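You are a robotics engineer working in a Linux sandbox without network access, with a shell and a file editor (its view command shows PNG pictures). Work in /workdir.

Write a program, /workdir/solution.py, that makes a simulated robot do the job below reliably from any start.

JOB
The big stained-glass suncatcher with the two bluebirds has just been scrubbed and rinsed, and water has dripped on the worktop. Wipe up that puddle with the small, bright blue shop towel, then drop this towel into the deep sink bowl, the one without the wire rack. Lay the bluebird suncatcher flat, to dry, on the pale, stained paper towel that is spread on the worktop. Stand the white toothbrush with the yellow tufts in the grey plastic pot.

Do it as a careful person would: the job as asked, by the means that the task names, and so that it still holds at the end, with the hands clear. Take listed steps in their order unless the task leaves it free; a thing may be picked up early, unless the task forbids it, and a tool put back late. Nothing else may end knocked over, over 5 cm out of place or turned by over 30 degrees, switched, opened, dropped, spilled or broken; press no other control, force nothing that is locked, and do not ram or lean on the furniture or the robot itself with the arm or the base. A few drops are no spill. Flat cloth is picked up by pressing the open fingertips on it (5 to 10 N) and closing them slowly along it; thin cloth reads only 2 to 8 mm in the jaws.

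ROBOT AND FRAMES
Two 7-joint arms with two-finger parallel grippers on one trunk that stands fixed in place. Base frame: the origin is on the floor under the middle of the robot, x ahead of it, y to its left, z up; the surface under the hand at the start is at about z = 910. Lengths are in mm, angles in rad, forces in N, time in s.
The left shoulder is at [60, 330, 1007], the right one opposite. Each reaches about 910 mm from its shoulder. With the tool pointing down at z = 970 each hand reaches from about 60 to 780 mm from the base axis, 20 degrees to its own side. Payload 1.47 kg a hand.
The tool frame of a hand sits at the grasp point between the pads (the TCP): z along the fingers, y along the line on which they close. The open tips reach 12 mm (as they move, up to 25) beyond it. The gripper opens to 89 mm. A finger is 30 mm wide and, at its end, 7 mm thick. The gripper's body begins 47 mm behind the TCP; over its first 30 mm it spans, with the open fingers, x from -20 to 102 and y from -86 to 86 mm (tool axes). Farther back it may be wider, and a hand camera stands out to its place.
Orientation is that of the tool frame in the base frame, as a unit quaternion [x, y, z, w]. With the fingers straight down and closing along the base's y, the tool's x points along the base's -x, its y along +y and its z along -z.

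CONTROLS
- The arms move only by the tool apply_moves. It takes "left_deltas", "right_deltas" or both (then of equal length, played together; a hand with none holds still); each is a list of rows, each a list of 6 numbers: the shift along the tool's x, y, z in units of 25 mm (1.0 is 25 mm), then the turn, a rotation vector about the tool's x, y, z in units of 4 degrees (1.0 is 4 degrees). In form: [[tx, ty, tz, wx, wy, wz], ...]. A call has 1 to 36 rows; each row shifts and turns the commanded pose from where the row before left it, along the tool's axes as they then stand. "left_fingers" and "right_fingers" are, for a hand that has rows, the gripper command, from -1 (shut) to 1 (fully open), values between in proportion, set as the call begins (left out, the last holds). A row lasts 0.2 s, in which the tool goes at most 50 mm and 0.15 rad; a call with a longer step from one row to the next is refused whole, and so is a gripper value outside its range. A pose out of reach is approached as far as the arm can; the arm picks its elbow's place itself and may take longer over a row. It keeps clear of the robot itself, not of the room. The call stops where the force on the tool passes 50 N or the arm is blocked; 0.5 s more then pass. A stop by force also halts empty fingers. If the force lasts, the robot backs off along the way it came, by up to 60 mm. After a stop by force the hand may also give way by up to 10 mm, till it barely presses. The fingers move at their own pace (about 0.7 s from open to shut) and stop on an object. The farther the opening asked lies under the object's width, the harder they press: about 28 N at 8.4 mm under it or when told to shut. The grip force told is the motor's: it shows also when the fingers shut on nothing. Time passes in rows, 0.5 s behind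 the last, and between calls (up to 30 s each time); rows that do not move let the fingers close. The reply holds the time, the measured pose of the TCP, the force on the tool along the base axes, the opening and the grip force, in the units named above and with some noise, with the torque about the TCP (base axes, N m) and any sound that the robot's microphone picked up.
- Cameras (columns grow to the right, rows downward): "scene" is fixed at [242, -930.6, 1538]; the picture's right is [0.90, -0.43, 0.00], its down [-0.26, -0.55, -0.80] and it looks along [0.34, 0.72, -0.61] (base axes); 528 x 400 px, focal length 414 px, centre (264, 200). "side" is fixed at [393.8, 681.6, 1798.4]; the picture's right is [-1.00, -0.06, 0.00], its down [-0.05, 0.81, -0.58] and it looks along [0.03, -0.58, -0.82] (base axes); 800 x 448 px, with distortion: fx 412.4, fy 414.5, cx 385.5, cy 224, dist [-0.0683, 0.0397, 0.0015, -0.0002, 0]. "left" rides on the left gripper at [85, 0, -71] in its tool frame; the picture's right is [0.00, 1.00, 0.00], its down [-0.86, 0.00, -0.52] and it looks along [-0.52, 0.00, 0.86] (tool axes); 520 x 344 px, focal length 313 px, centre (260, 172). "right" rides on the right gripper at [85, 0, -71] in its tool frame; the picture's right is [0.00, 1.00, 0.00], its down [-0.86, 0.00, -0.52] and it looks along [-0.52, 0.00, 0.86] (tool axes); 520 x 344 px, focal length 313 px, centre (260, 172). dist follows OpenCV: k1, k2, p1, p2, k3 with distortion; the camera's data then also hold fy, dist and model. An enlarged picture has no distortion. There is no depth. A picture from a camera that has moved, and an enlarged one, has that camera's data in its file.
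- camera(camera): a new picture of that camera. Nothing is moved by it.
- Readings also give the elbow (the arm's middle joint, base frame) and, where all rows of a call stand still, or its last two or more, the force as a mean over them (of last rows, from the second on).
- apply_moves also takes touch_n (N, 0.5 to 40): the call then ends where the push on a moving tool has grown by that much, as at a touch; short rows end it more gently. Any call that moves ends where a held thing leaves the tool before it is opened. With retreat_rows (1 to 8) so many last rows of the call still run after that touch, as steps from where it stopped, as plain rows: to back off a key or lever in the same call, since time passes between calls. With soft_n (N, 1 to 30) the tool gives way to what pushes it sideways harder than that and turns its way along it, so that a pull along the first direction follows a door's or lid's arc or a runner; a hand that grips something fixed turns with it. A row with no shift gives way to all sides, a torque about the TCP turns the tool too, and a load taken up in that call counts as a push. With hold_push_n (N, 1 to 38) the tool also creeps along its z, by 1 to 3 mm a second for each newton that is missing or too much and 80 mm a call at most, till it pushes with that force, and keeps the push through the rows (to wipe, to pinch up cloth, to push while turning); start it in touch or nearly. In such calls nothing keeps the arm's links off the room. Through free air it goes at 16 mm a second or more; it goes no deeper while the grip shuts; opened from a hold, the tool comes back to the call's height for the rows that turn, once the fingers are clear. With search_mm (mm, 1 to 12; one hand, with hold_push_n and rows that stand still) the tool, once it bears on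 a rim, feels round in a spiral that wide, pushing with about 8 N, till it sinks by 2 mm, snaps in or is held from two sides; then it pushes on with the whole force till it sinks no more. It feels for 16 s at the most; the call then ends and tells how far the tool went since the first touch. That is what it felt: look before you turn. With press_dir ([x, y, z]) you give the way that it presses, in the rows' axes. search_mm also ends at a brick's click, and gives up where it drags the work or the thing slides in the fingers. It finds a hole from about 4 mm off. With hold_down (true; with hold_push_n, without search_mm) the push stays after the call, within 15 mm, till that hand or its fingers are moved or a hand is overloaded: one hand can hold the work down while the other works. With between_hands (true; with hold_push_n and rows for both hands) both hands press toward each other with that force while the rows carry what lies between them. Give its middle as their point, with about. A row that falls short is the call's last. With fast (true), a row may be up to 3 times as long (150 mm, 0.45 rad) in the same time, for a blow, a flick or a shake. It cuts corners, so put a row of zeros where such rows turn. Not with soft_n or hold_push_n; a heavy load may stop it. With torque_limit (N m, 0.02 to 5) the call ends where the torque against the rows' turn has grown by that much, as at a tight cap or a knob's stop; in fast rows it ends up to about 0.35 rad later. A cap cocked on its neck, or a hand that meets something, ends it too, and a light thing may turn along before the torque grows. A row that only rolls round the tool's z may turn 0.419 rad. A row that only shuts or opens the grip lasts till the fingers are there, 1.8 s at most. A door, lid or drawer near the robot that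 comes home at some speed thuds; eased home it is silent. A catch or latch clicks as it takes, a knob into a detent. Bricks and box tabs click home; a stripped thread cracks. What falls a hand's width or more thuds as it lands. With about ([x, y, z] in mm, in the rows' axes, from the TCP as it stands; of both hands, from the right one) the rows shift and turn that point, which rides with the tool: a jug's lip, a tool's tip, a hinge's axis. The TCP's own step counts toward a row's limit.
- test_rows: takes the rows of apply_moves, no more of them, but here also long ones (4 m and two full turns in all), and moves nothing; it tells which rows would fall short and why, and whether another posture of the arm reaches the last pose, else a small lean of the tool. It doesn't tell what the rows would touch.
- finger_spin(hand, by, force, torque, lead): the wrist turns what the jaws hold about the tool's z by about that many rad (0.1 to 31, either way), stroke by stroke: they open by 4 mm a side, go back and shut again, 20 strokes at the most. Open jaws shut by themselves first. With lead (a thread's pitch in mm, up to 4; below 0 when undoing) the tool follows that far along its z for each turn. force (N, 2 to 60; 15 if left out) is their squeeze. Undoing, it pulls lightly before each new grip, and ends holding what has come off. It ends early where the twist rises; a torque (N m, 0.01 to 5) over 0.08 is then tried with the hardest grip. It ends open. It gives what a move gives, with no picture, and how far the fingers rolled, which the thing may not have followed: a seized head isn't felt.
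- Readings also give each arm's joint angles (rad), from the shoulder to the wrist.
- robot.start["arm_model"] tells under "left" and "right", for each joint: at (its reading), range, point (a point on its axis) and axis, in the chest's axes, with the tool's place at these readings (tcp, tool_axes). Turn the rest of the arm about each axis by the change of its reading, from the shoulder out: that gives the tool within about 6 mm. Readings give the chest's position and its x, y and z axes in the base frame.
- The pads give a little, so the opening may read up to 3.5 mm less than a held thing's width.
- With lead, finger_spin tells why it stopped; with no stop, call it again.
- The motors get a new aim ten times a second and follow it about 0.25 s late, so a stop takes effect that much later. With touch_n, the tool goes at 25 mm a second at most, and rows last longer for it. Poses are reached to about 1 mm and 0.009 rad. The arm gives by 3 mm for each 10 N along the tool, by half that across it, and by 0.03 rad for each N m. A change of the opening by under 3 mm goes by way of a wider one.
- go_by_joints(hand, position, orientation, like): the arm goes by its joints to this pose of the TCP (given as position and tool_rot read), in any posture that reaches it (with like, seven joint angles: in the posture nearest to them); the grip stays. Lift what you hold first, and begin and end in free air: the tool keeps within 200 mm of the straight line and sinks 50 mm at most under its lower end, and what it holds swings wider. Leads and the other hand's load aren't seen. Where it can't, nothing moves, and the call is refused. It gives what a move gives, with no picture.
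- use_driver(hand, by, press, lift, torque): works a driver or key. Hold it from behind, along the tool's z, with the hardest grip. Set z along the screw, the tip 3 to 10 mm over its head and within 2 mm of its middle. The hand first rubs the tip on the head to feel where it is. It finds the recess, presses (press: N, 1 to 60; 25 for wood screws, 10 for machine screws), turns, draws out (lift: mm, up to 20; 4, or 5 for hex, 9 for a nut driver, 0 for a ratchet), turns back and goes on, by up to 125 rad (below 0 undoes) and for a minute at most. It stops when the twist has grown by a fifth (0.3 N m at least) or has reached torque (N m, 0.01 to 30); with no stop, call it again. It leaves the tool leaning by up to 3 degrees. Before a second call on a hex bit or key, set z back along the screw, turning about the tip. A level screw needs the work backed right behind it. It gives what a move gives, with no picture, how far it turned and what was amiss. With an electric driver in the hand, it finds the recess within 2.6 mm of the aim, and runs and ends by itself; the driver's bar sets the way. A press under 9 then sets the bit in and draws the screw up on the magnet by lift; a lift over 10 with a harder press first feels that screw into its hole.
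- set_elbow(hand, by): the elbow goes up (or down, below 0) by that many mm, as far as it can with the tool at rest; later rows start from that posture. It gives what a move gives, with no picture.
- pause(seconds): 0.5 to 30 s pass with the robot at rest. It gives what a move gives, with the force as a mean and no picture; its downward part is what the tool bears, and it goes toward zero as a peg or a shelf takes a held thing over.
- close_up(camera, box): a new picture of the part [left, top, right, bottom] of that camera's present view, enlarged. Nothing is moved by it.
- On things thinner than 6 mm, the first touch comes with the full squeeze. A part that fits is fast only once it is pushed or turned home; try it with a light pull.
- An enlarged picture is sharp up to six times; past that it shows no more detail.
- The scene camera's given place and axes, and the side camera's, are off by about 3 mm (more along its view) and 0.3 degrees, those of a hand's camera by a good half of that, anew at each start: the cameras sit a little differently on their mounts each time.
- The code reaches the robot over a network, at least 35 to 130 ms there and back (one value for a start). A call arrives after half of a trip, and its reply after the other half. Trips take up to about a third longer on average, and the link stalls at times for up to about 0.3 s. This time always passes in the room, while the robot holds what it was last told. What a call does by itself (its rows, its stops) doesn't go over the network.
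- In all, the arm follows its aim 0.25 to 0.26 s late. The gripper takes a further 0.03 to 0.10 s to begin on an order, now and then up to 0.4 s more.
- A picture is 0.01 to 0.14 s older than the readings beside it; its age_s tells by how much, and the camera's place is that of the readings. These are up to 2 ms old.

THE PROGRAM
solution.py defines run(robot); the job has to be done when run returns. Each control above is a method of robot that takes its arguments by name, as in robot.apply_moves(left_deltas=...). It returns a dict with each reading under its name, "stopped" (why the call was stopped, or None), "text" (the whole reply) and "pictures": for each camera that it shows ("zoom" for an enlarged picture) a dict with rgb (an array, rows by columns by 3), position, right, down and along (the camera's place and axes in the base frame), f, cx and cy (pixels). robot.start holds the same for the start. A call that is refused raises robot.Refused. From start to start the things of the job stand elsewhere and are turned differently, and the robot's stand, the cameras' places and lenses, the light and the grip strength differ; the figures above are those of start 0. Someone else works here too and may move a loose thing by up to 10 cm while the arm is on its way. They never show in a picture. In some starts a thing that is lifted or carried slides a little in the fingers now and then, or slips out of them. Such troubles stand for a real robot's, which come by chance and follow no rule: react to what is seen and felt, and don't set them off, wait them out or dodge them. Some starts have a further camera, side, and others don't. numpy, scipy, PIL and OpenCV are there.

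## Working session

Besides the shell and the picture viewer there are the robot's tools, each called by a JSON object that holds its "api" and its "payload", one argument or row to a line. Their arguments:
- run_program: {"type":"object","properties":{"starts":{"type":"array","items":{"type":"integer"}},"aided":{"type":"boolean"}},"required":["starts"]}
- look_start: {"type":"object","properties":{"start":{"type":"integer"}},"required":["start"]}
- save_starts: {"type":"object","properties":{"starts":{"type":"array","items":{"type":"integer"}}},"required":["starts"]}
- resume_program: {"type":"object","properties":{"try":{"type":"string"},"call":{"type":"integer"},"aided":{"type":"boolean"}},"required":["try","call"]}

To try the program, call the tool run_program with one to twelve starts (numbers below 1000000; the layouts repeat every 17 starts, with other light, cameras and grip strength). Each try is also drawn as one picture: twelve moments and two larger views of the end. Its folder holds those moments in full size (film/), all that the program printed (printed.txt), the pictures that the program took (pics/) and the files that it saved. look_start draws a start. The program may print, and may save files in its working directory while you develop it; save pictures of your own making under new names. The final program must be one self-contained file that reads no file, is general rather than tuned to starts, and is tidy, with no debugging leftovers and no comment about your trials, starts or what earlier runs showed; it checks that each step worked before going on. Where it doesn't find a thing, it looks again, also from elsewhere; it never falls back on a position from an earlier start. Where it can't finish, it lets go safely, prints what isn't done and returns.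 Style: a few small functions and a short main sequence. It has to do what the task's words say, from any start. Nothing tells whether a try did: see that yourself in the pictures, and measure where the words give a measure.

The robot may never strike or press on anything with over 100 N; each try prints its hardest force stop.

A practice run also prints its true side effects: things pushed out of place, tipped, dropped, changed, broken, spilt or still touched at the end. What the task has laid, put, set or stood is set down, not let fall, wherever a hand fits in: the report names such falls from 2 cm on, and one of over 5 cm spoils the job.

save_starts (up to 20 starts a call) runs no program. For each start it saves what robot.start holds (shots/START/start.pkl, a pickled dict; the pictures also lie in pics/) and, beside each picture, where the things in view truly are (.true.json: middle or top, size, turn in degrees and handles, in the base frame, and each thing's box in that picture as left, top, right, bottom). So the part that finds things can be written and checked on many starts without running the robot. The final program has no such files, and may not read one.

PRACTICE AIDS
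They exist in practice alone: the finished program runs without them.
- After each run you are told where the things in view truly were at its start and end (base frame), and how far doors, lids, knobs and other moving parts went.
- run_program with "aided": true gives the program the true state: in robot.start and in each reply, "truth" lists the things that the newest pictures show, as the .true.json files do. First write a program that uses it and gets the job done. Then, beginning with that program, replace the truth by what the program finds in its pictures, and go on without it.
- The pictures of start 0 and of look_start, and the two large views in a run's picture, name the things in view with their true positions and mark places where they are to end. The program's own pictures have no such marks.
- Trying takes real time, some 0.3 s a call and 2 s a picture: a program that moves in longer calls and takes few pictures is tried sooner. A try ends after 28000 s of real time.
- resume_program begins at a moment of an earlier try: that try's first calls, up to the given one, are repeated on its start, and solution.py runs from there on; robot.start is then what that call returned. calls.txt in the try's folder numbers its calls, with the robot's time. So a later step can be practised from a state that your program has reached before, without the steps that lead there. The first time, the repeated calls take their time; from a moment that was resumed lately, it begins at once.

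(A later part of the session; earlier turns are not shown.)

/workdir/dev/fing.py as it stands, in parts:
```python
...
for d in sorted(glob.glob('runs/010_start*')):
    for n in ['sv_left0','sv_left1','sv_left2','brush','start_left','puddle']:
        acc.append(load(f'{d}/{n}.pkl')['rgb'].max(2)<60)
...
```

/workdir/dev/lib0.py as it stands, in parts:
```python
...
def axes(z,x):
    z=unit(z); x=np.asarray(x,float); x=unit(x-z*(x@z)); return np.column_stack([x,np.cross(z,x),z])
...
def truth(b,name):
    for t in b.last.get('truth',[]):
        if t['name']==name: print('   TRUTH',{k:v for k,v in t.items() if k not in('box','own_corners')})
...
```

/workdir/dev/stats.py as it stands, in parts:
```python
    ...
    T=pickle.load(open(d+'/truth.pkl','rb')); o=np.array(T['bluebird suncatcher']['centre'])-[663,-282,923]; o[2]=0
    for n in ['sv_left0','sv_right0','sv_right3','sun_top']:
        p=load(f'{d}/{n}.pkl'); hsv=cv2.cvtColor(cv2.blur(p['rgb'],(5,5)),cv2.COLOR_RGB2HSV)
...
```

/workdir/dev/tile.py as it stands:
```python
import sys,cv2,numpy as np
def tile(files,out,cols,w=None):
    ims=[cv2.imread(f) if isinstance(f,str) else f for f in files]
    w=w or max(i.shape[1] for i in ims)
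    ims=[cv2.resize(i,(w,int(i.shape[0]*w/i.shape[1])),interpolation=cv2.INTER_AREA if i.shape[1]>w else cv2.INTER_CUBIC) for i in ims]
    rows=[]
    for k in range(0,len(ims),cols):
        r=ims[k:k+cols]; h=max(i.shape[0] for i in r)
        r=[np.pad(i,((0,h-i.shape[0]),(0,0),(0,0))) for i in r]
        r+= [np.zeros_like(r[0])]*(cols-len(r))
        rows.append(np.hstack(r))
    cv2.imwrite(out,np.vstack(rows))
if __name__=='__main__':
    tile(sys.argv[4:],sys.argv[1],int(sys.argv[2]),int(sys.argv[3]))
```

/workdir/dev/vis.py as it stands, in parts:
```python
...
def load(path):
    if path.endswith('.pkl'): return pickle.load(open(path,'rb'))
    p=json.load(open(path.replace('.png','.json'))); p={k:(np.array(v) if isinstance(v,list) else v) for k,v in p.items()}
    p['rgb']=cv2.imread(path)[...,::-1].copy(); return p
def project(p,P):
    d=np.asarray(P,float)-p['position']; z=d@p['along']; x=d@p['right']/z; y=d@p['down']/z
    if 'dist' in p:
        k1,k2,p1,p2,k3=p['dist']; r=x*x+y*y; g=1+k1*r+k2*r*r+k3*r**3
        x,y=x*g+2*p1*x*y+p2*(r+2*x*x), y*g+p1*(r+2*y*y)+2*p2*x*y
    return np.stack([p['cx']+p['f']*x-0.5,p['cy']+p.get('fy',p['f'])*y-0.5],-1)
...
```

View /workdir/view/a.png

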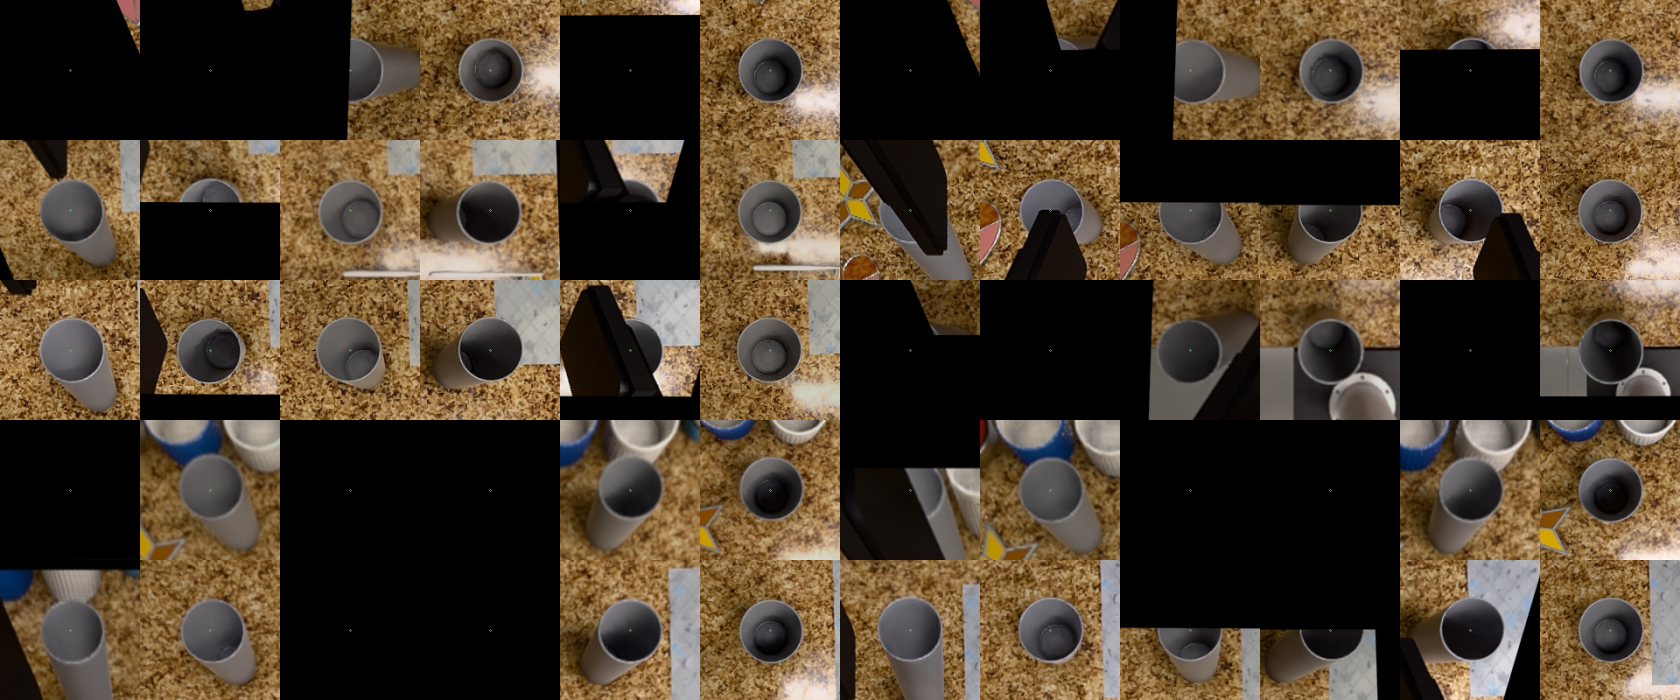

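```bash
cd /workdir; mkdir -p src; cat > src/a_see.py <<'E'
"""Wipe up the puddle, drop the towel in the sink, lay the suncatcher on the paper, stand the brush in the pot.

Lengths are in mm, headings and tilts in degrees, places in the robot's base frame.
"""
from collections import namedtuple
from itertools import combinations, product

import cv2
import numpy as np
from scipy import ndimage
from scipy.spatial import cKDTree
from scipy.spatial.transform import Rotation

TOP = 910.0                         # height of the worktop
SINK_RIM = TOP + 10
POT_RIM, POT_RADIUS = TOP + 100, 36.5
BRUSH_LENGTH = 159.0
GRANITE = np.array([140.0, 105.0, 60.0])    # every picture is balanced so that the worktop has this colour
UP = np.array([0.0, 0.0, 1.0])

# The suncatcher seen from the middle of its branch: first towards the heart, then along the branch.
HEART, BELLY, BODY = (57.0, 0.0), (8.7, 61.0), (60.0, 0.0)
HALF_OUTLINE = np.array([(-12, 0), (-20, 48), (-36, 85), (-66, 140), (-30, 145), (22, 110), (68, 158), (90, 179),
                         (134, 198), (120, 125), (200, 112), (140, 78), (98, 60), (72, 0)])

Blob = namedtuple("Blob", "outline centre area whole")
Lying = namedtuple("Lying", "point heading")     # a point of a thing and the way that it lies


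# ---------------------------------------------------------------- geometry

def norm(vector):
    return np.linalg.norm(vector, axis=-1)


def towards(heading):
    return np.array([np.cos(np.radians(heading)), np.sin(np.radians(heading)), 0.0])


def heading_of(vector):
    return np.degrees(np.arctan2(vector[1], vector[0]))


def at(point, z):
    return np.array([point[0], point[1], z], float)


def laid(points, origin, heading):
    """Where points of a flat thing come to lie with its origin and heading given."""
    return np.asarray(points) @ [towards(heading)[:2], towards(heading + 90)[:2]] + origin[:2]


def grid(z, step, centre=(600, -100), half=(420, 900)):
    """Level grid of points, by default over the whole worktop within reach."""
    x, y = (np.arange(c - h, c + h + step, step) for c, h in zip(centre, np.broadcast_to(half, 2)))
    return np.dstack(np.meshgrid(x, y, [z], indexing="ij")).astype(float)


def depth_in(outline, points):
    """How far each point lies inside the outline (below 0: outside)."""
    outline = np.float32(outline)
    return np.array([cv2.pointPolygonTest(outline, (float(p[0]), float(p[1])), True) for p in points])


def opened(mask, size):
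    return cv2.morphologyEx(np.uint8(mask), cv2.MORPH_OPEN, np.ones((size, size))) > 0


def closed(mask, size):
    return cv2.morphologyEx(np.uint8(mask), cv2.MORPH_CLOSE, np.ones((size, size))) > 0


def patches(mask):
    """The connected parts of a mask, largest first."""
    labels, _ = ndimage.label(mask)
    sizes = np.bincount(labels.ravel())[1:]
    return [labels == k + 1 for k in np.argsort(-sizes)[:12]]


# ---------------------------------------------------------------- seeing

class View:
    """A hand camera's picture, balanced on the worktop's colour, with its geometry."""

    FINGER = np.array([(88, 210), (136, 210), (153, 280), (142, 344), (8, 344)])

    def __init__(self, picture, gain=1.0):
        self.eye = np.array(picture["position"], float)
        self.axes = np.array([picture["right"], picture["down"], picture["along"]], float)
        self.focal, self.middle = picture["f"], np.array([picture["cx"], picture["cy"]]) - 0.5
        raw = np.ascontiguousarray(picture["rgb"], np.uint8)
        soft = cv2.blur(raw, (5, 5))
        granite = cv2.inRange(cv2.cvtColor(soft, cv2.COLOR_RGB2HSV), (9, 70, 70), (24, 195, 255)) > 0
        self.gain = GRANITE / np.median(soft[granite], 0) if granite.mean() > 0.12 else gain
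        self.rgb = np.float32(raw * self.gain)
        self.hsv = cv2.cvtColor(cv2.GaussianBlur(self.rgb, (0, 0), 0.6), cv2.COLOR_RGB2HSV)
        self.clear = np.pad(np.ones(np.subtract(raw.shape[:2], 4), np.uint8), 2)
        cv2.fillPoly(self.clear, [self.FINGER, self.FINGER * (-1, 1) + (raw.shape[1], 0)], 0)

    def rays(self, pixels):
        return np.column_stack([(pixels - self.middle) / self.focal, np.ones(len(pixels))]) @ self.axes

    def on_level(self, pixels, z):
        rays = self.rays(pixels)
        return (self.eye + rays * (z - self.eye[2]) / np.minimum(rays[:, 2:], -0.05))[:, :2]

    def sample(self, points):
        """The colours at a grid of points in space, and which of the points are in view."""
        local = (points - self.eye) @ self.axes.T
        pixels = self.middle + self.focal * local[..., :2] / np.maximum(local[..., 2:], 1e-3)
        pixels = np.float32(np.clip(pixels, -1e3, 1e4))
        return (cv2.remap(self.rgb, pixels, None, cv2.INTER_LINEAR),
                cv2.remap(self.clear, pixels, None, cv2.INTER_NEAREST) > 0)

    def coloured(self, hue, saturation, value):
        """Pixels within a range of hue that are at least so saturated and bright."""
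        h, s, v = cv2.split(self.hsv)
        return ((h - hue[0]) % 360 < hue[1] - hue[0]) & (s > saturation) & (v > value)

    def blobs(self, mask, z, least, most):
        """The mask's parts as outlines on the level z, if their area there lies between least and most."""
        found = []
        for contour in cv2.findContours(np.uint8(mask), cv2.RETR_EXTERNAL, cv2.CHAIN_APPROX_NONE)[0]:
            pixels = contour[:, 0]
            outline = np.float32(self.on_level(pixels, z))
            moments = cv2.moments(outline)
            if least < moments["m00"] < most:
                centre = np.array([moments["m10"], moments["m01"]]) / moments["m00"]
                found.append(Blob(outline, centre, moments["m00"], self.clear[pixels[:, 1], pixels[:, 0]].all()))
        return found


def ground(views, points, blur):
    """Colours on a grid, each from the view where it is least grey: that leaves out glare and tall things."""
    best = np.zeros(points.shape, np.float32)
    least = np.full(points.shape[:2], np.inf)
    count = np.zeros(points.shape[:2], int)
    for view in views:
        rgb, seen = view.sample(points)
        rgb, seen = cv2.GaussianBlur(rgb, (0, 0), blur), ndimage.minimum_filter(seen, 2 * int(blur) + 3)
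        better = seen & (greyness(rgb) < least)
        best[better], least[better] = rgb[better], greyness(rgb)[better]
        count += seen
    return best, count


def greyness(rgb):
    return (rgb[..., 2] + 8) / (rgb[..., 0] + 8)


def find_towel(views):
    """The largest patch of bright blue."""
    found = [blob for view in views
             for blob in view.blobs(opened(view.coloured((195, 222), 0.42, 105), 3), TOP + 8, 3500, 32000)]
    return max(found, key=lambda blob: blob.area * (1.3 if blob.whole else 1), default=None)


def find_paper(views):
    """The corners of the large pale rectangle with stains on it."""
    points = grid(TOP, 2)
    rgb, _ = ground(views, points, 1)
    pale = (greyness(rgb) > 0.82) & (greyness(rgb) < 1.6) & (rgb[..., 1] > 125)
    for patch in patches(opened(closed(pale, 5), 9)):
        box = cv2.minAreaRect(np.float32(points[patch][:, :2]))
        stains = (rgb[..., 0] < ndimage.median_filter(rgb[..., 0], 9) - 12)[ndimage.minimum_filter(patch, 9)]
        if 170 < min(box[1]) and max(box[1]) < 340 and patch.sum() * 4 > 0.6 * np.prod(box[1]) and stains.mean() > 0.02:
            return cv2.boxPoints(box)
    return None


def find_suncatcher(views):
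    """The middle of the branch's top side, from the red heart and the two teal bellies beside it."""
    found = []
    for view in views:
        z = SINK_RIM
        bellies = view.blobs(opened(view.coloured((168, 198), 0.35, 55), 2), z, 250, 1100)
        hearts = view.blobs(closed(view.coloured((-22, 8), 0.5, 50), 3), z, 120, 700)
        for (a, b), heart in product(combinations(bellies, 2), hearts):
            middle, span = (a.centre + b.centre) / 2, b.centre - a.centre
            scale = norm(span) / (2 * BELLY[1])
            heading = heading_of(span) + 90
            heading += 180 * (towards(heading)[:2] @ (heart.centre - middle) < 0)
            origin = middle - scale * BELLY[0] * towards(heading)[:2]
            error = norm(laid(scale * np.array(HEART), origin, heading) - heart.centre)
            if abs(scale - 1) < 0.12 and error < 8 and a.whole and b.whole:
                point = view.eye + (at(origin, z) - view.eye) / scale
                found.append((norm(point - view.eye), Lying(point, heading)))
    return min(found, key=lambda pair: pair[0])[1] if found else None


def tufts(view, z):
    return view.blobs(closed(view.coloured((46, 68), 0.5, 110), 5), z, 40, 520)


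def find_brush(views):
    """The head's end and the heading of the handle: a thin white line that starts at yellow tufts."""
    headings, along, across = np.arange(0, 360, 1.0), np.arange(24, 140, 3.0), np.arange(-26, 27, 1.0)
    best, brush = 0.45, None
    for view in views:
        for blob in tufts(view, TOP + 7):
            ways = np.array([[towards(h), towards(h + 90)] for h in headings])
            points = (at(blob.centre, TOP + 7) + ways[:, None, None, 0] * along[:, None, None]
                      + ways[:, None, None, 1] * across[:, None])
            rgb, seen = view.sample(points.reshape(len(headings), -1, 3))
            white = rgb.min(-1).reshape(points.shape[:3])
            ridge = white[..., 10:-10] - np.maximum(white[..., :-20], white[..., 20:])
            ridge *= (white[..., 10:-10] > 130) & seen.reshape(white.shape)[..., 10:-10]
            score = ndimage.gaussian_filter(np.clip(ridge / 70, 0, 1).mean(1), (0.7, 1.5), mode=("wrap", "nearest"))
            i, j = np.unravel_index(score.argmax(), score.shape)
            if score[i, j] > best:
                best = score[i, j]
                brush = Lying(at(laid((-13, across[j + 10]), blob.centre, headings[i]), TOP), headings[i])
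    return brush


def find_pot(views, points=None):
    """The middle of the pot's rim: a bright ring of its size, at its height, round a grey inside."""
    points = grid(POT_RIM, 2) if points is None else points
    step = points[1, 0, 0] - points[0, 0, 0]
    offsets = grid(0, step, (0, 0), 40)[..., :2]
    radius = norm(offsets)
    ring = np.exp(-0.5 * ((radius - POT_RADIUS + 3) / 1.2) ** 2)
    disc = np.float32(radius < POT_RADIUS - 3)
    total = np.zeros(points.shape[:2])
    for view in views:
        rgb, seen = view.sample(points)
        slope = np.dstack(np.gradient(rgb[..., 2], step))
        slope *= (seen / (norm(slope) + 1.5))[..., None]
        outward = sum(cv2.filter2D(slope[..., k], -1, ring * offsets[..., k] / (radius + 1e-6)) for k in (0, 1))
        grey = seen & (greyness(rgb) > 0.75) & (greyness(rgb) < 1.4) & (rgb[..., 1] < 160)
        greyed, shown = (cv2.filter2D(np.float32(m), -1, disc / disc.sum()) for m in (grey, seen))
        total += outward / ring.sum() * greyed ** 2 - 0.15 * shown
    best = np.unravel_index(total.argmax(), total.shape)
    return points[best] if total[best] > 0.2 else None
E
cat > dev/ev.py <<'E'
import sys,glob,pickle,time,importlib; sys.path[:0]=['dev','src']
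from vis import load
import numpy as np,cv2
from a_see import *
from tile import tile
np.set_printoptions(precision=1,suppress=True,linewidth=200)
SV=[f'sv_{h}{k}' for h in ('left','right') for k in range(4)]
def data():
    for d in sorted(glob.glob('runs/010_*')):
        T=pickle.load(open(d+'/truth.pkl','rb')); V={}; g={}
        for n in ['start_left']+SV[:4]+['brush','pot','start_right']+SV[4:]+['sun_top','sun_near','towel','puddle']:
            V[n]=View(load(f'{d}/{n}.pkl'),g.get(0,1.)); g[0]=V[n].gain
        yield d,T,V
E
cat > dev/t5.py <<'E'
from ev import *
for d,T,V in data():
    S=[V[n] for n in SV]; o=np.array(T['bluebird suncatcher']['centre'])-[663,-282,923]; o[2]=0
    t=time.time()
    f=lambda l:None if l is None else ((l.point-o),round(l.heading%360,1))
    tw=find_towel(S); tw2=find_towel([V['towel']]); pa=find_paper(S)
    pot=find_pot(S); pc=at(T['brush pot']['centre'],1010); pot2=find_pot([V['pot']],grid(1010,1,pc[:2],100))
    print(d[-2:],'tow',tw.centre-o[:2],int(tw.area),tw2.centre-o[:2],int(tw2.area),'pap',None if pa is None else (pa.mean(0)-o[:2],norm(pa[1]-pa[0]).round(),norm(pa[1]-pa[2]).round()),'pot',None if pot is None else pot-pc,None if pot2 is None else pot2-pc)
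    print('    sun',f(find_suncatcher(S)),f(find_suncatcher([V['sun_top']])),f(find_suncatcher([V['sun_near']])))
    print('    brush',f(find_brush(S)),f(find_brush([V['brush']])),f(find_brush([V['puddle']])),round(time.time()-t,1))
E
python dev/t5.py
```

```text
17 tow [862.  -69.1] 21672 [862.1 -64.4] 22196 pap (array([636.5,  44.9]), np.float32(223.0), np.float32(278.0)) pot [-1. -1.  0.] [ 0. -1.  0.]
    sun None (array([ 594.2, -285.2,  925.9]), np.float64(1.7)) (array([ 595.3, -283.8,  925.4]), np.float64(2.0))
    brush (array([349.3,  61.1, 910. ]), np.float64(90.0)) (array([350.4,  57.8, 910. ]), np.float64(91.0)) (array([348.5,  60.9, 910. ]), np.float64(90.0)) 2.1
18 tow [862.6 -70. ] 21742 [860.9 -64.2] 21329 pap (array([635.6,  43.9]), np.float32(223.0), np.float32(278.0)) pot [-1. -2.  0.] [-1. -2.  0.]
    sun (array([ 595.4, -284.4,  919.2]), np.float64(2.0)) (array([ 594.4, -284.6,  919.9]), np.float64(1.7)) (array([ 596. , -282.3,  920.4]), np.float64(2.1))
    brush (array([349.3,  60.1, 910. ]), np.float64(90.0)) (array([350.,  57., 910.]), np.float64(91.0)) (array([348.6,  59.8, 910. ]), np.float64(90.0)) 2.1
19 tow [859.3 -67.6] 21437 [860.9 -64.2] 21418 pap None pot [-3.  1.  0.] [-2.  0.  0.]
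    sun None (array([ 594.4, -284.9,  921.7]), np.float64(1.8)) (array([ 594.9, -283.4,  922.6]), np.float64(2.1))
    brush (array([348.6,  60.4, 910. ]), np.float64(90.0)) (array([349.1,  59.3, 910. ]), np.float64(91.0)) (array([349.8,  60.2, 910. ]), np.float64(91.0)) 6.2
20 tow [861.  -67.8] 21396 [861.5 -66.5] 21911 pap None pot [-382. -672.    0.] None
    sun None (array([ 593.7, -286.7,  924.5]), np.float64(1.5)) (array([ 592.8, -283.1,  924.6]), np.float64(1.7))
    brush (array([350.6,  59. , 910. ]), np.float64(90.0)) (array([349. ,  57.7, 910. ]), np.float64(91.0)) (array([348.8,  58.9, 910. ]), np.float64(90.0)) 5.6
22 tow [863.4 -67.7] 21667 [863. -64.] 22211 pap (array([637.8,  46.4]), np.float32(223.0), np.float32(276.0)) pot [0. 1. 0.] None
    sun None (array([ 595. , -284.5,  926.8]), np.float64(1.7)) (array([ 595.8, -285.3,  926.4]), np.float64(1.8))
    brush (array([351.2,  61.5, 910. ]), np.float64(90.0)) (array([350.5,  58.7, 910. ]), np.float64(91.0)) (array([350.,  62., 910.]), np.float64(90.0)) 1.8
24 tow [860.6 -66. ] 21359 [863.3 -66.8] 21787 pap None pot [-1. -1.  0.] [-1. -1.  0.]
    sun (array([ 597.9, -289.5,  916.5]), np.float64(1.9)) (array([ 596.6, -287.7,  921.4]), np.float64(1.9)) (array([ 592.3, -284.4,  921.6]), np.float64(2.2))
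    brush (array([351.2,  57.1, 910. ]), np.float64(90.0)) (array([349.8,  57.9, 910. ]), np.float64(91.0)) (array([351.7,  57.2, 910. ]), np.float64(91.0)) 6.2
26 tow [865.3 -68. ] 21399 [862.6 -64.9] 21315 pap (array([637.4,  44.9]), np.float32(226.0), np.float32(275.0)) pot [ 2. -2.  0.] [ 2. -2.  0.]
    sun (array([ 595.9, -285.2,  920.7]), np.float64(1.7)) (array([ 595.8, -285.2,  922.3]), np.float64(1.5)) (array([ 595.4, -284. ,  921.1]), np.float64(1.9))
    brush (array([350.7,  59.1, 910. ]), np.float64(90.0)) (array([353.7,  58.2, 910. ]), np.float64(91.0)) (array([350.8,  59.1, 910. ]), np.float64(90.0)) 2.3
27 tow [862.4 -69.2] 21596 [863.6 -65.2] 22100 pap (array([637.3,  45.4]), np.float32(224.0), np.float32(275.0)) pot [ 0. -1.  0.] [ 0. -1.  0.]
    sun (array([ 595.4, -285.9,  922.9]), np.float64(1.9)) (array([ 595.6, -285.6,  926.7]), np.float64(1.8)) (array([ 595.4, -284.6,  925.7]), np.float64(2.0))
    brush (array([351.4,  60.4, 910. ]), np.float64(90.0)) (array([350.9,  58.3, 910. ]), np.float64(91.0)) (array([351.5,  60.7, 910. ]), np.float64(91.0)) 2.2
28 tow [860.4 -67.9] 21348 [863.4 -65.8] 22276 pap None pot [-1. -2.  0.] [-1. -1.  0.]
    sun (array([ 594.3, -285.8,  923.5]), np.float64(2.2)) (array([ 594.6, -286.1,  926.8]), np.float64(1.6)) (array([ 594.1, -284.6,  926.4]), np.float64(2.1))
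    brush (array([350.7,  60.7, 910. ]), np.float64(90.0)) (array([350.3,  58.2, 910. ]), np.float64(91.0)) (array([350.8,  60.3, 910. ]), np.float64(91.0)) 5.8
30 tow [865.8 -70.2] 22079 [860.4 -66. ] 22529 pap (array([636.1,  45.3]), np.float32(223.0), np.float32(276.0)) pot [ 0. -1.  0.] [ 1. -2.  0.]
    sun (array([ 590.5, -286.3,  926.2]), np.float64(1.9)) (array([ 592.6, -286. ,  928.9]), np.float64(1.8)) None
    brush (array([347. ,  60.9, 910. ]), np.float64(90.0)) (array([351.2,  57.3, 910. ]), np.float64(91.0)) (array([345.9,  60. , 910. ]), np.float64(90.0)) 2.0
31 tow [863.8 -74.5] 22161 [861.2 -67.7] 21964 pap (array([634.7,  41.6]), np.float32(227.0), np.float32(274.0)) pot [-2. -4.  0.] [ 0. -4.  0.]
    sun (array([ 595.2, -288.2,  918.7]), np.float64(2.1)) (array([ 594.9, -287.9,  920.3]), np.float64(2.0)) (array([ 592.6, -283.3,  920.8]), np.float64(2.3))
    brush (array([348.6,  57.1, 910. ]), np.float64(90.0)) (array([347.8,  54.9, 910. ]), np.float64(90.0)) (array([348.7,  57.9, 910. ]), np.float64(91.0)) 1.7
33 tow [857.3 -64.5] 21109 [859.7 -63.6] 21342 pap (array([633.9,  45.7]), np.float32(224.0), np.float32(276.0)) pot [-1. -1.  0.] [ 0. -2.  0.]
    sun (array([ 592.7, -284. ,  919.8]), np.float64(1.7)) (array([ 592.9, -283.8,  921.2]), np.float64(1.5)) (array([ 596.7, -282.3,  922.6]), np.float64(1.8))
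    brush (array([348.7,  61.8, 910. ]), np.float64(90.0)) (array([349.5,  57.6, 910. ]), np.float64(90.0)) (array([348.,  61., 910.]), np.float64(90.0)) 2.1
```

```bash
cd /workdir; cat > dev/t6.py <<'E'
from ev import *
out=[]
for d,T,V in data():
    S=[V[n] for n in SV]
    points = grid(TOP, 2)
    rgb, _ = ground(S, points, 1)
    pale = (greyness(rgb) > 0.82) & (greyness(rgb) < 1.6) & (rgb[..., 1] > 125)
    r=[]
    for patch in patches(opened(closed(pale, 5), 9))[:3]:
        box = cv2.minAreaRect(np.float32(points[patch][:, :2]))
        stains = (rgb[..., 0] < ndimage.median_filter(rgb[..., 0], 9) - 12)[ndimage.minimum_filter(patch, 9)]
        r.append((np.array(box[0]),np.array(box[1]),round(float(patch.sum()*4/np.prod(box[1])),2),round(float(stains.mean()),3)))
    print(d[-2:],r)
    c=np.array(T['brush pot']['centre']); 
    P=grid(1010,1,c[:2],25)
    print('   pot', [(n,np.percentile(greyness(V[n].sample(P)[0]),[10,50,90]).round(2).tolist(),int(np.median(V[n].sample(P)[0][...,1]))) for n in ['pot','sv_left0','sv_left1','sv_left2','sv_left3'] if V[n].sample(P)[1].all()])
    o=np.array(T['bluebird suncatcher']['centre']); 
    for n in ['sv_right0','sv_right3','sun_top','sun_near']:
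        for q in [(8.7,61),(8.7,-61),(57,0)]:
            rgb,m=V[n].sample(grid(924,1,laid(q,o-[67.5,2.3,0],2),4))
            print(n if q[1]==61 else '',np.median(cv2.cvtColor(rgb,cv2.COLOR_RGB2HSV).reshape(-1,3)*[1,100,1],0).astype(int) if m.all() else '-',end=' ')
    print()
E
python dev/t6.py
```

```text
17 [(array([636.5,  44.9]), array([277.7, 223.3]), 1.0, 0.028), (array([964., 675.]), array([ 98., 112.]), 0.83, 0.036), (array([565., 586.]), array([ 72., 114.]), 0.79, 0.053)]
   pot [('pot', [1.0, 1.01, 1.06], 49), ('sv_left2', [0.68, 0.94, 0.97], 50)]
sv_right0 [187  96 117]  -  [355  93 114] sv_right3 -  [187  90 121]  [355  87 120] sun_top [193  62 132]  [193  67 129]  [354  88 117] sun_near [189  99 124]  [193  61 136]  [354  98 117] 
18 [(array([685.6,  -6.1]), array([277.6, 223.4]), 0.99, 0.021), (array([706., 762.]), array([ 76., 264.]), 1.02, 0.0), (array([613., 534.]), array([ 72., 114.]), 0.8, 0.034)]
   pot [('pot', [1.0, 1.02, 1.11], 48), ('sv_left2', [0.98, 1.0, 1.11], 51)]
sv_right0 [186  95 111]  [186  95 108]  [354  95 111] sv_right3 [186  81 115]  [186  91 114]  [355  97 113] sun_top [192  62 131]  [191  66 128]  [354  90 117] sun_near [189  95 124]  [192  59 131]  [354  97 118] 
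19 [(array([634. ,  44.9]), array([276.6, 225.7]), 0.99, 0.019), (array([964. , 672.7]), array([122.1,  93.6]), 0.82, 0.03), (array([563., 586.]), array([ 72., 114.]), 0.79, 0.036)]
   pot [('pot', [0.94, 0.95, 0.97], 77), ('sv_left1', [0.93, 0.94, 0.95], 77), ('sv_left2', [0.76, 0.89, 0.94], 23)]
sv_right0 [185  91 116]  -  [355  89 116] sv_right3 -  [186  78 117]  [355  77 118] sun_top [190  56 126]  [189  61 124]  [355  82 118] sun_near [186  94 124]  [189  56 135]  [354  97 122] 
20 [(array([635.8,  44.5]), array([276.2, 226.3]), 0.99, 0.017), (array([964., 673.]), array([121.6,  95.1]), 0.81, 0.039), (array([564., 586.]), array([ 72., 116.]), 0.79, 0.042)]
   pot [('pot', [0.73, 0.97, 1.0], 57)]
sv_right0 [184  97 110]  -  [356  84 110] sv_right3 -  [185  87 117]  [355  93 117] sun_top [190  60 126]  [189  66 122]  [355  88 116] sun_near [187  99 112]  [189  62 121]  [355  96 110] 
22 [(array([637.8,  46.4]), array([276. , 222.9]), 0.98, 0.023), (array([965., 678.]), array([104., 110.]), 0.8, 0.024), (array([565., 589.]), array([ 74., 114.]), 0.78, 0.046)]
   pot [('pot', [0.8, 0.93, 0.95], 68), ('sv_left0', [0.92, 0.99, 1.02], 38), ('sv_left1', [0.94, 0.95, 0.97], 75), ('sv_left2', [0.83, 0.9, 0.94], 25)]
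sv_right0 [185  96 111]  -  [355  95 110] sv_right3 -  [184  93 118]  [355  95 123] sun_top [190  56 127]  [189  63 120]  [355  87 117] sun_near [187  98 125]  [190  57 139]  [354  98 128] 
24 [(array([636. ,  93.7]), array([276. , 225.1]), 0.99, 0.014), (array([969.6, 734.6]), array([134.1, 101. ]), 0.74, 0.034), (array([564., 638.]), array([ 72., 112.]), 0.8, 0.024)]
   pot [('pot', [0.77, 0.97, 1.02], 18), ('sv_left2', [0.81, 0.96, 0.99], 25)]
sv_right0 [185  88 111]  [185  78 110]  [355  94 111] sv_right3 -  [186  96 122]  [355  94 122] sun_top [191  59 125]  [190  66 124]  [355  84 117] sun_near [187  98 109]  [190  62 122]  [356  91 107] 
26 [(array([637.4,  -5.1]), array([274.8, 225.5]), 0.99, 0.021), (array([659., 763.]), array([ 74., 266.]), 1.02, 0.0), (array([569., 535.]), array([ 70., 110.]), 0.8, 0.029)]
   pot [('pot', [0.8, 0.95, 1.02], 24), ('sv_left0', [0.95, 0.96, 0.97], 82), ('sv_left3', [0.96, 0.99, 1.06], 39)]
sv_right0 [184  97 108]  -  [354  94 111] sv_right3 [184  89 118]  [184  94 117]  [354  96 120] sun_top [188  54 125]  [188  62 120]  [355  85 117] sun_near [186  92 103]  [188  52 113]  [354  96 106] 
27 [(array([637.3,  -4.6]), array([275. , 224.2]), 0.99, 0.025), (array([655., 763.]), array([ 74., 262.]), 1.01, 0.0), (array([564., 536.]), array([ 72., 112.]), 0.78, 0.044)]
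   pot [('pot', [0.7, 0.98, 1.06], 22), ('sv_left0', [0.99, 0.99, 1.0], 81), ('sv_left3', [1.0, 1.01, 1.04], 46)]
sv_right0 [186  91 116]  -  [354  95 116] sv_right3 [185  93 121]  [186  96 122]  [354  96 120] sun_top [191  56 131]  [190  63 127]  [355  88 119] sun_near [187  98 116]  [191  55 126]  [354  98 112] 
28 [(array([686.8,  45.2]), array([274. , 222.7]), 0.99, 0.014), (array([705., 788.]), array([ 24., 262.]), 1.09, 0.0), (array([614., 584.]), array([ 72., 116.]), 0.79, 0.048)]
   pot [('pot', [0.9, 1.03, 1.08], 48), ('sv_left0', [1.01, 1.02, 1.04], 84), ('sv_left3', [1.02, 1.05, 1.16], 34)]
sv_right0 [183  92 107]  [184  70 110]  [356  87 112] sv_right3 [184  91 112]  [185  84 114]  [355  94 117] sun_top [190  60 126]  [189  66 125]  [355  86 117] sun_near [187  99 126]  [190  57 132]  [355  97 121] 
30 [(array([636.1,  -4.7]), array([275.7, 222.8]), 0.99, 0.031), (array([658., 765.]), array([264.,  70.]), 1.02, 0.0), (array([566., 539.]), array([ 70., 112.]), 0.79, 0.051)]
   pot [('pot', [0.99, 1.01, 1.04], 56), ('sv_left0', [1.02, 1.05, 1.07], 63), ('sv_left3', [0.95, 1.03, 1.07], 19)]
sv_right0 [187  91 117]  -  [357  63 118] sv_right3 [186  96 125]  [186  97 124]  [357  74 118] sun_top [190  60 129]  [190  66 125]  [356  86 117] sun_near [187  99 136]  [190  60 141]  [354  98 132] 
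31 [(array([684.7, 191.6]), array([274.2, 226.6]), 0.99, 0.024), (array([936.6, 457.2]), array([136.4,  69.3]), 0.82, 0.053), (array([962., 563.]), array([98., 92.]), 0.74, 0.008)]
   pot [('pot', [0.96, 0.99, 1.01], 74), ('sv_left2', [0.96, 0.97, 1.02], 67), ('sv_left3', [0.83, 1.04, 1.07], 61)]
sv_right0 [186  95 115]  [186  97 118]  [354  96 113] sv_right3 [181  90  71]  [181  95  74]  [357  84  75] sun_top [192  61 132]  [191  68 135]  [354  89 121] sun_near [188  99 124]  [191  64 130]  [356  96 113] 
33 [(array([ 683.9, -204.3]), array([275.8, 223.7]), 0.99, 0.024), (array([708., 609.]), array([174., 264.]), 0.95, 0.001), (array([ 231.5, -467.9]), array([ 75.8, 183.2]), 0.69, 0.138)]
   pot [('pot', [0.85, 0.99, 1.03], 61), ('sv_left1', [0.94, 0.99, 1.02], 59)]
sv_right0 [186  99 114]  -  [354  94 110] sv_right3 [185  98 108]  [186  93 107]  [354  95 105] sun_top [193  67 136]  [192  71 132]  [353  88 118] sun_near [189  99 136]  [193  62 143]  [353  98 125] 
```

```bash
cd /workdir; cat > dev/t7.py <<'E'
from ev import *
out=[]
for d,T,V in data():
    c=np.array(T['brush pot']['centre'],float); c[1]-=1
    for n in ['pot','sv_left0','sv_left2','sv_left3']:
        a=np.radians(np.arange(0,360,4)); r=np.arange(24,46,1.)
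        P=np.dstack([c[0]+np.outer(np.cos(a),r),c[1]+np.outer(np.sin(a),r),np.full((len(a),len(r)),1010.)])
        rgb,m=V[n].sample(P)
        if m.all(): print(d[-2:],n[-4:],np.median(rgb[...,2],0).astype(int))
    if d[-2:] in('20','22','30'):
        out+=[np.uint8(np.clip(V[n].rgb[...,::-1],0,255)) for n in ('pot','sun_near')]
tile(out,'view/a.png',2,520)
E
python dev/t7.py
```

```text
17 pot [ 52  52  49  53  54  57  59  59  60  61  65 107 128 101  53  54  49  52  51  49  51  46]
17 eft2 [ 29  34  40  45  51  55  58  59  60  58  64 107 125  93  54  47  45  44  44  35  39  50]
18 pot [ 51  48  51  54  56  57  59  60  61  62  73 103 113  91  61  53  51  52  54  61  58  55]
18 eft2 [ 55  55  56  53  55  57  61  63  63  64  73  98 106  91  61  49  45  50  55  53  53  57]
19 pot [ 79  78  75  72  70  64  66  69  75  94 100  95  87  93  94  82  78  79  82  81  80  82]
19 eft2 [22 23 22 23 24 25 26 28 37 55 75 83 79 80 91 91 88 80 76 77 77 70]
20 pot [ 47  48  53  56  59  60  62  64  64  63  98 110  92  89  58  51  44  47  48  48  54  50]
22 pot [ 65  61  61  54  57  60  63  63  64  65  92 101 102  98 102  77  54  60  54  55  50  51]
22 eft2 [ 24  24  25  26  26  26  27  29  29  26  60 100 109 135 110  86  79  78  72  73  73  79]
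24 pot [22 22 21 22 26 28 30 30 32 34 68 87 85 97 67 54 41 41 39 46 47 53]
24 eft2 [ 34  34  34  35  36  37  39  40  45  68  88 104  98  94  73  54  44  35  35  37  40  43]
26 pot [ 31  33  34  37  39  40  41  42  48  78 100  96  92  76  61  50  37  36  39  35  36  39]
26 eft0 [74 73 72 71 69 68 74 82 87 90 91 90 89 87 86 80 72 64 61 58 57 54]
26 eft3 [ 36  35  36  35  36  36  48  73  91 103 107 101  95  91  86  78  70  63  58  57  56  57]
27 pot [ 30  34  35  37  39  40  41  43  44  46  62 118 124  89  52  47  45  47  46  45  43  45]
27 eft0 [ 77  76  75  74  72  70  69  68  67  70  83 100 104  99  85  73  64  64  65  62  62  57]
27 eft3 [ 45  45  44  45  45  44  44  45  47  55  83 113 117 103  83  71  65  65  66  64  57  56]
28 pot [ 43  44  47  50  53  54  57  58  59  64  82 110 100  75  55  40  42  43  48  41  45  45]
28 eft0 [83 82 81 80 79 78 76 74 73 77 92 90 90 92 74 60 54 52 53 51 52 60]
28 eft3 [ 38  39  39  40  40  41  41  42  50  73 101 117 118 108  85  67  67  71  74  69  70  73]
30 pot [ 40  42  48  51  55  57  58  58  60  61  61  82 135 112  63  48  43  46  49  58  57  48]
30 eft0 [ 66  68  69  71  72  72  73  74  74  72  73 118 144 117  81  55  46  45  44  47  50  55]
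31 pot [76 71 70 67 69 72 73 73 74 76 72 90 68 83 91 74 69 66 70 72 73 74]
31 eft2 [75 75 76 76 74 74 75 77 77 74 80 96 83 98 89 75 57 48 53 54 59 54]
31 eft3 [43 51 57 62 65 67 71 72 74 74 73 60 50 68 97 92 85 81 84 85 80 76]
33 pot [ 60  57  57  49  55  60  62  62  63  64  63 106 122 121  82  75  66  62  55  53  58  62]
```

View /workdir/view/a.png

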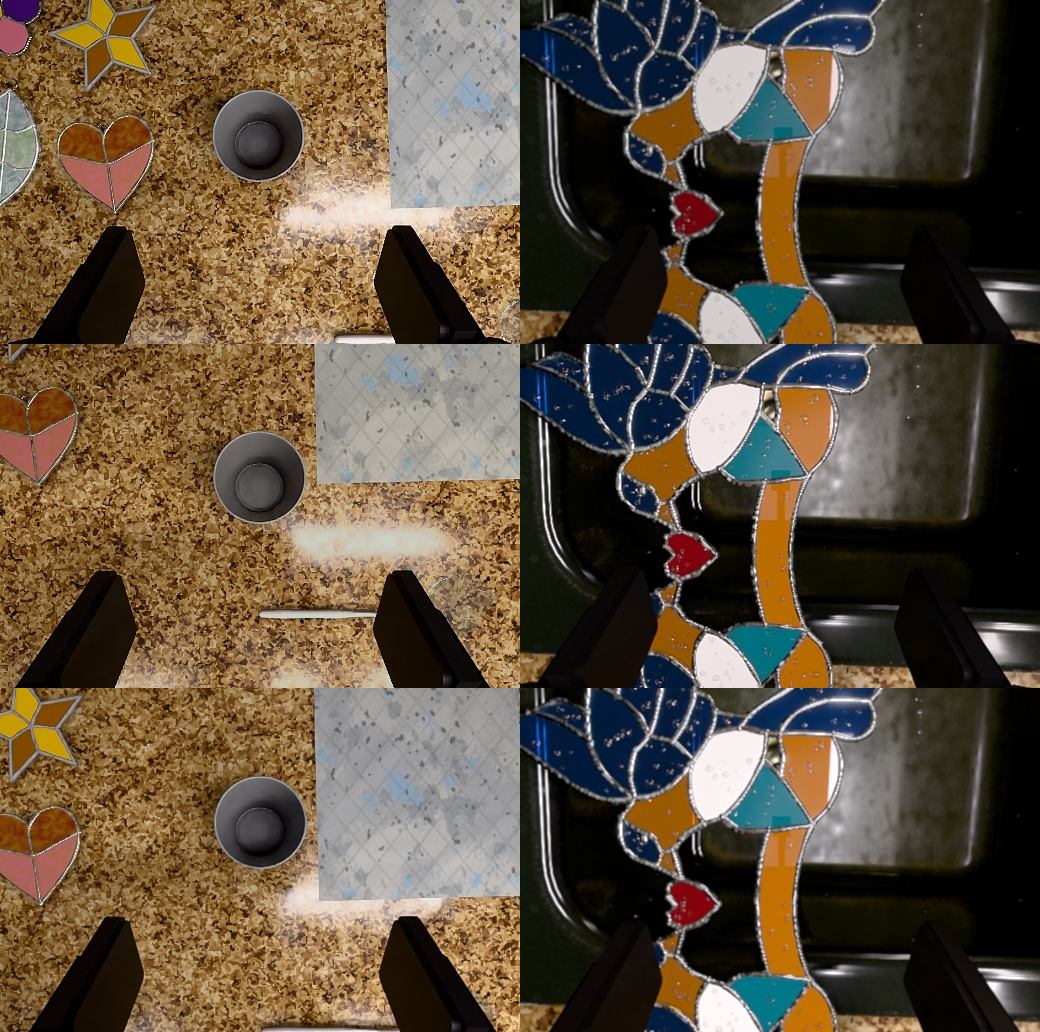

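```bash
cd /workdir; python - <<'E'
s=open('src/a_see.py').read()
s=s.replace("slope = np.dstack(np.gradient(rgb[..., 2], step))","slope = np.dstack(np.gradient(cv2.GaussianBlur(rgb[..., 2], (0, 0), 1.3 / step), step))")
s=s.replace("if 170 < min(box[1]) and max(box[1]) < 340 and patch.sum() * 4 > 0.6 * np.prod(box[1]) and stains.mean() > 0.02:","if 185 < min(box[1]) and max(box[1]) < 340 and patch.sum() * 4 > 0.6 * np.prod(box[1]) and stains.mean() > 0.005:")
s=s.replace("(168, 198), 0.35","(168, 202), 0.35")
s=s.replace("    return points[best] if total[best] > 0.2 else None","    find_pot.total=total\n    return points[best] if total[best] > 0.2 else None")
open('src/a_see.py','w').write(s)
E
cat > dev/t8.py <<'E'
from ev import *
for d,T,V in data():
    S=[V[n] for n in SV]; pc=at(T['brush pot']['centre'],1010)
    def sc(views,P):
        p=find_pot(views,P); t=find_pot.total; near=norm(P-pc)<25
        k=np.where(near,-9,t).argmax()
        return (None if p is None else (p-pc)[:2].tolist(), round(t[near].max(),2), round(t.flat[k],2), P.reshape(-1,3)[k,:2].tolist())
    print(d[-2:],sc(S,grid(1010,2)),sc([V['pot']],grid(1010,1,pc[:2],120)), find_suncatcher([V['sun_near']]))
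E
python dev/t8.py
```

```text
17 ([-1.0, -1.0], np.float64(0.3), np.float64(0.23), [182.0, -370.0]) ([0.0, -1.0], np.float64(0.55), np.float64(-0.0), [256.0, 566.0]) Lying(point=array([ 595.3, -283.8,  925.3]), heading=np.float64(2.0166208450295926))
18 ([-1.0, -2.0], np.float64(0.59), np.float64(0.18), [768.0, -560.0]) ([-1.0, -2.0], np.float64(0.56), np.float64(0.0), [302.0, 306.0]) Lying(point=array([ 646. , -332.3,  920.4]), heading=np.float64(2.078131718703375))
19 ([-3.0, 1.0], np.float64(0.85), np.float64(0.24), [182.0, -370.0]) ([-3.0, 0.0], np.float64(0.58), np.float64(0.0), [308.0, 74.0]) Lying(point=array([ 594.9, -283.4,  922.6]), heading=np.float64(2.0683372114299488))
20 ([-382.0, -672.0], np.float64(0.16), np.float64(0.27), [182.0, -370.0]) ([-2.0, -1.0], np.float64(0.34), np.float64(-0.0), [445.0, 420.0]) Lying(point=array([ 592.8, -283.1,  924.6]), heading=np.float64(1.6888114198380464))
22 ([0.0, 1.0], np.float64(1.21), np.float64(0.24), [182.0, -370.0]) ([0.0, 1.0], np.float64(0.48), np.float64(0.0), [371.0, 99.0]) Lying(point=array([ 595.8, -285.3,  926.4]), heading=np.float64(1.798979813489268))
24 ([-3.0, -1.0], np.float64(0.74), np.float64(0.12), [186.0, -372.0]) ([-1.0, -1.0], np.float64(0.59), np.float64(0.04), [226.0, 401.0]) Lying(point=array([ 592.3, -234.4,  921.6]), heading=np.float64(2.1667933321327695))
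26 ([2.0, -2.0], np.float64(0.9), np.float64(0.17), [722.0, -578.0]) ([1.0, -2.0], np.float64(0.46), np.float64(0.0), [612.0, 407.0]) Lying(point=array([ 595.4, -334. ,  921.1]), heading=np.float64(1.9061006877458198))
27 ([0.0, -3.0], np.float64(0.91), np.float64(0.14), [186.0, -370.0]) ([-1.0, -1.0], np.float64(0.29), np.float64(-0.0), [616.0, 421.0]) Lying(point=array([ 595.4, -334.6,  925.7]), heading=np.float64(2.010794381295028))
28 ([-1.0, -2.0], np.float64(0.76), np.float64(0.2), [182.0, -370.0]) ([-2.0, -2.0], np.float64(0.45), np.float64(-0.0), [568.0, 143.0]) Lying(point=array([ 644.1, -284.6,  926.4]), heading=np.float64(2.1107982305841517))
30 ([0.0, -1.0], np.float64(0.9), np.float64(0.29), [182.0, -370.0]) ([0.0, -1.0], np.float64(0.56), np.float64(-0.0), [455.0, 291.0]) None
31 ([-2.0, -4.0], np.float64(1.18), np.float64(0.26), [772.0, -170.0]) ([-1.0, -3.0], np.float64(0.55), np.float64(0.0), [377.0, 298.0]) Lying(point=array([ 642.6, -133.3,  920.8]), heading=np.float64(2.273844294641364))
33 ([-1.0, -1.0], np.float64(0.94), np.float64(0.21), [182.0, -368.0]) ([0.0, -1.0], np.float64(0.51), np.float64(0.0), [342.0, 5.0]) Lying(point=array([ 646.7, -532.3,  922.5]), heading=np.float64(1.746214944564997))
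```

```bash
cd /workdir; cat > dev/t9.py <<'E'
from ev import *
for d,T,V in data():
    if d[-2:] not in ('30','17'): continue
    view=V['sun_near']; z=920
    m=opened(view.coloured((168, 202), 0.35, 55), 2)
    for b in view.blobs(m, z, 100, 3100): print('teal',b.centre,b.area,b.whole)
    for b in view.blobs(closed(view.coloured((-22, 8), 0.5, 50), 3), z, 50, 1700): print('red',b.centre,b.area,b.whole)
E
python dev/t9.py
cat > dev/t10.py <<'E'
from ev import *
out=[]
for d,T,V in list(data())[::2]:
    o=np.array(T['bluebird suncatcher']['centre'])-[663,-282,923]
    S=[V[n] for n in SV+['start_left','start_right']]
    P=grid(TOP,2,(400+o[0],o[1]),(200,300))
    rgb,c=ground(S,P,2.5)
    g=greyness(rgb)
    out+=[np.uint8(np.clip(rgb[::-1,::-1,::-1],0,255)),cv2.applyColorMap(np.uint8(np.clip((g[::-1,::-1]-0.38)*800,0,255)),cv2.COLORMAP_JET)]
    m=norm(P[...,:2]-[358+o[0],-3+o[1]])<25; m2=(norm(P[...,:2]-[440+o[0],-80+o[1]])<40)
    print(d[-2:],np.percentile(g[m],[2,50,98]).round(2).tolist(),np.median(rgb[m],0),np.percentile(g[m2],[2,50,98]).round(2).tolist(),np.median(rgb[m2],0))
tile(out,'view/a.png',4,400)
E
python dev/t10.py
```

```text
teal [ 602.  -219.5] 1056.1281931698322 True
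teal [ 606.4 -344.8] 1024.5239354921505 True
red [ 654.6 -281.1] 522.5701358029619 True
teal [ 599.9 -265.8] 1082.625200710725 False
teal [ 604.4 -393.6] 1049.0423162281513 True
red [ 653.9 -328.8] 542.084457074292 True
17 [0.6, 0.62, 0.66] [122.1 101.   73.1] [0.35, 0.41, 0.47] [144.8 106.1  55.1]
19 [0.58, 0.6, 0.63] [122.5 100.8  70.3] [0.36, 0.43, 0.47] [142.7 105.4  56.2]
22 [0.59, 0.61, 0.64] [121.4  99.4  70.7] [0.35, 0.41, 0.46] [148.6 108.8  56.6]
26 [0.55, 0.58, 0.6] [124.3 101.2  67.9] [0.37, 0.42, 0.46] [144.1 105.8  55.9]
28 [0.57, 0.59, 0.63] [128.  104.1  72.3] [0.36, 0.42, 0.46] [144.7 106.1  55.5]
31 [0.55, 0.57, 0.61] [127.2 102.6  69.5] [0.36, 0.41, 0.46] [143.3 103.8  54.8]
```

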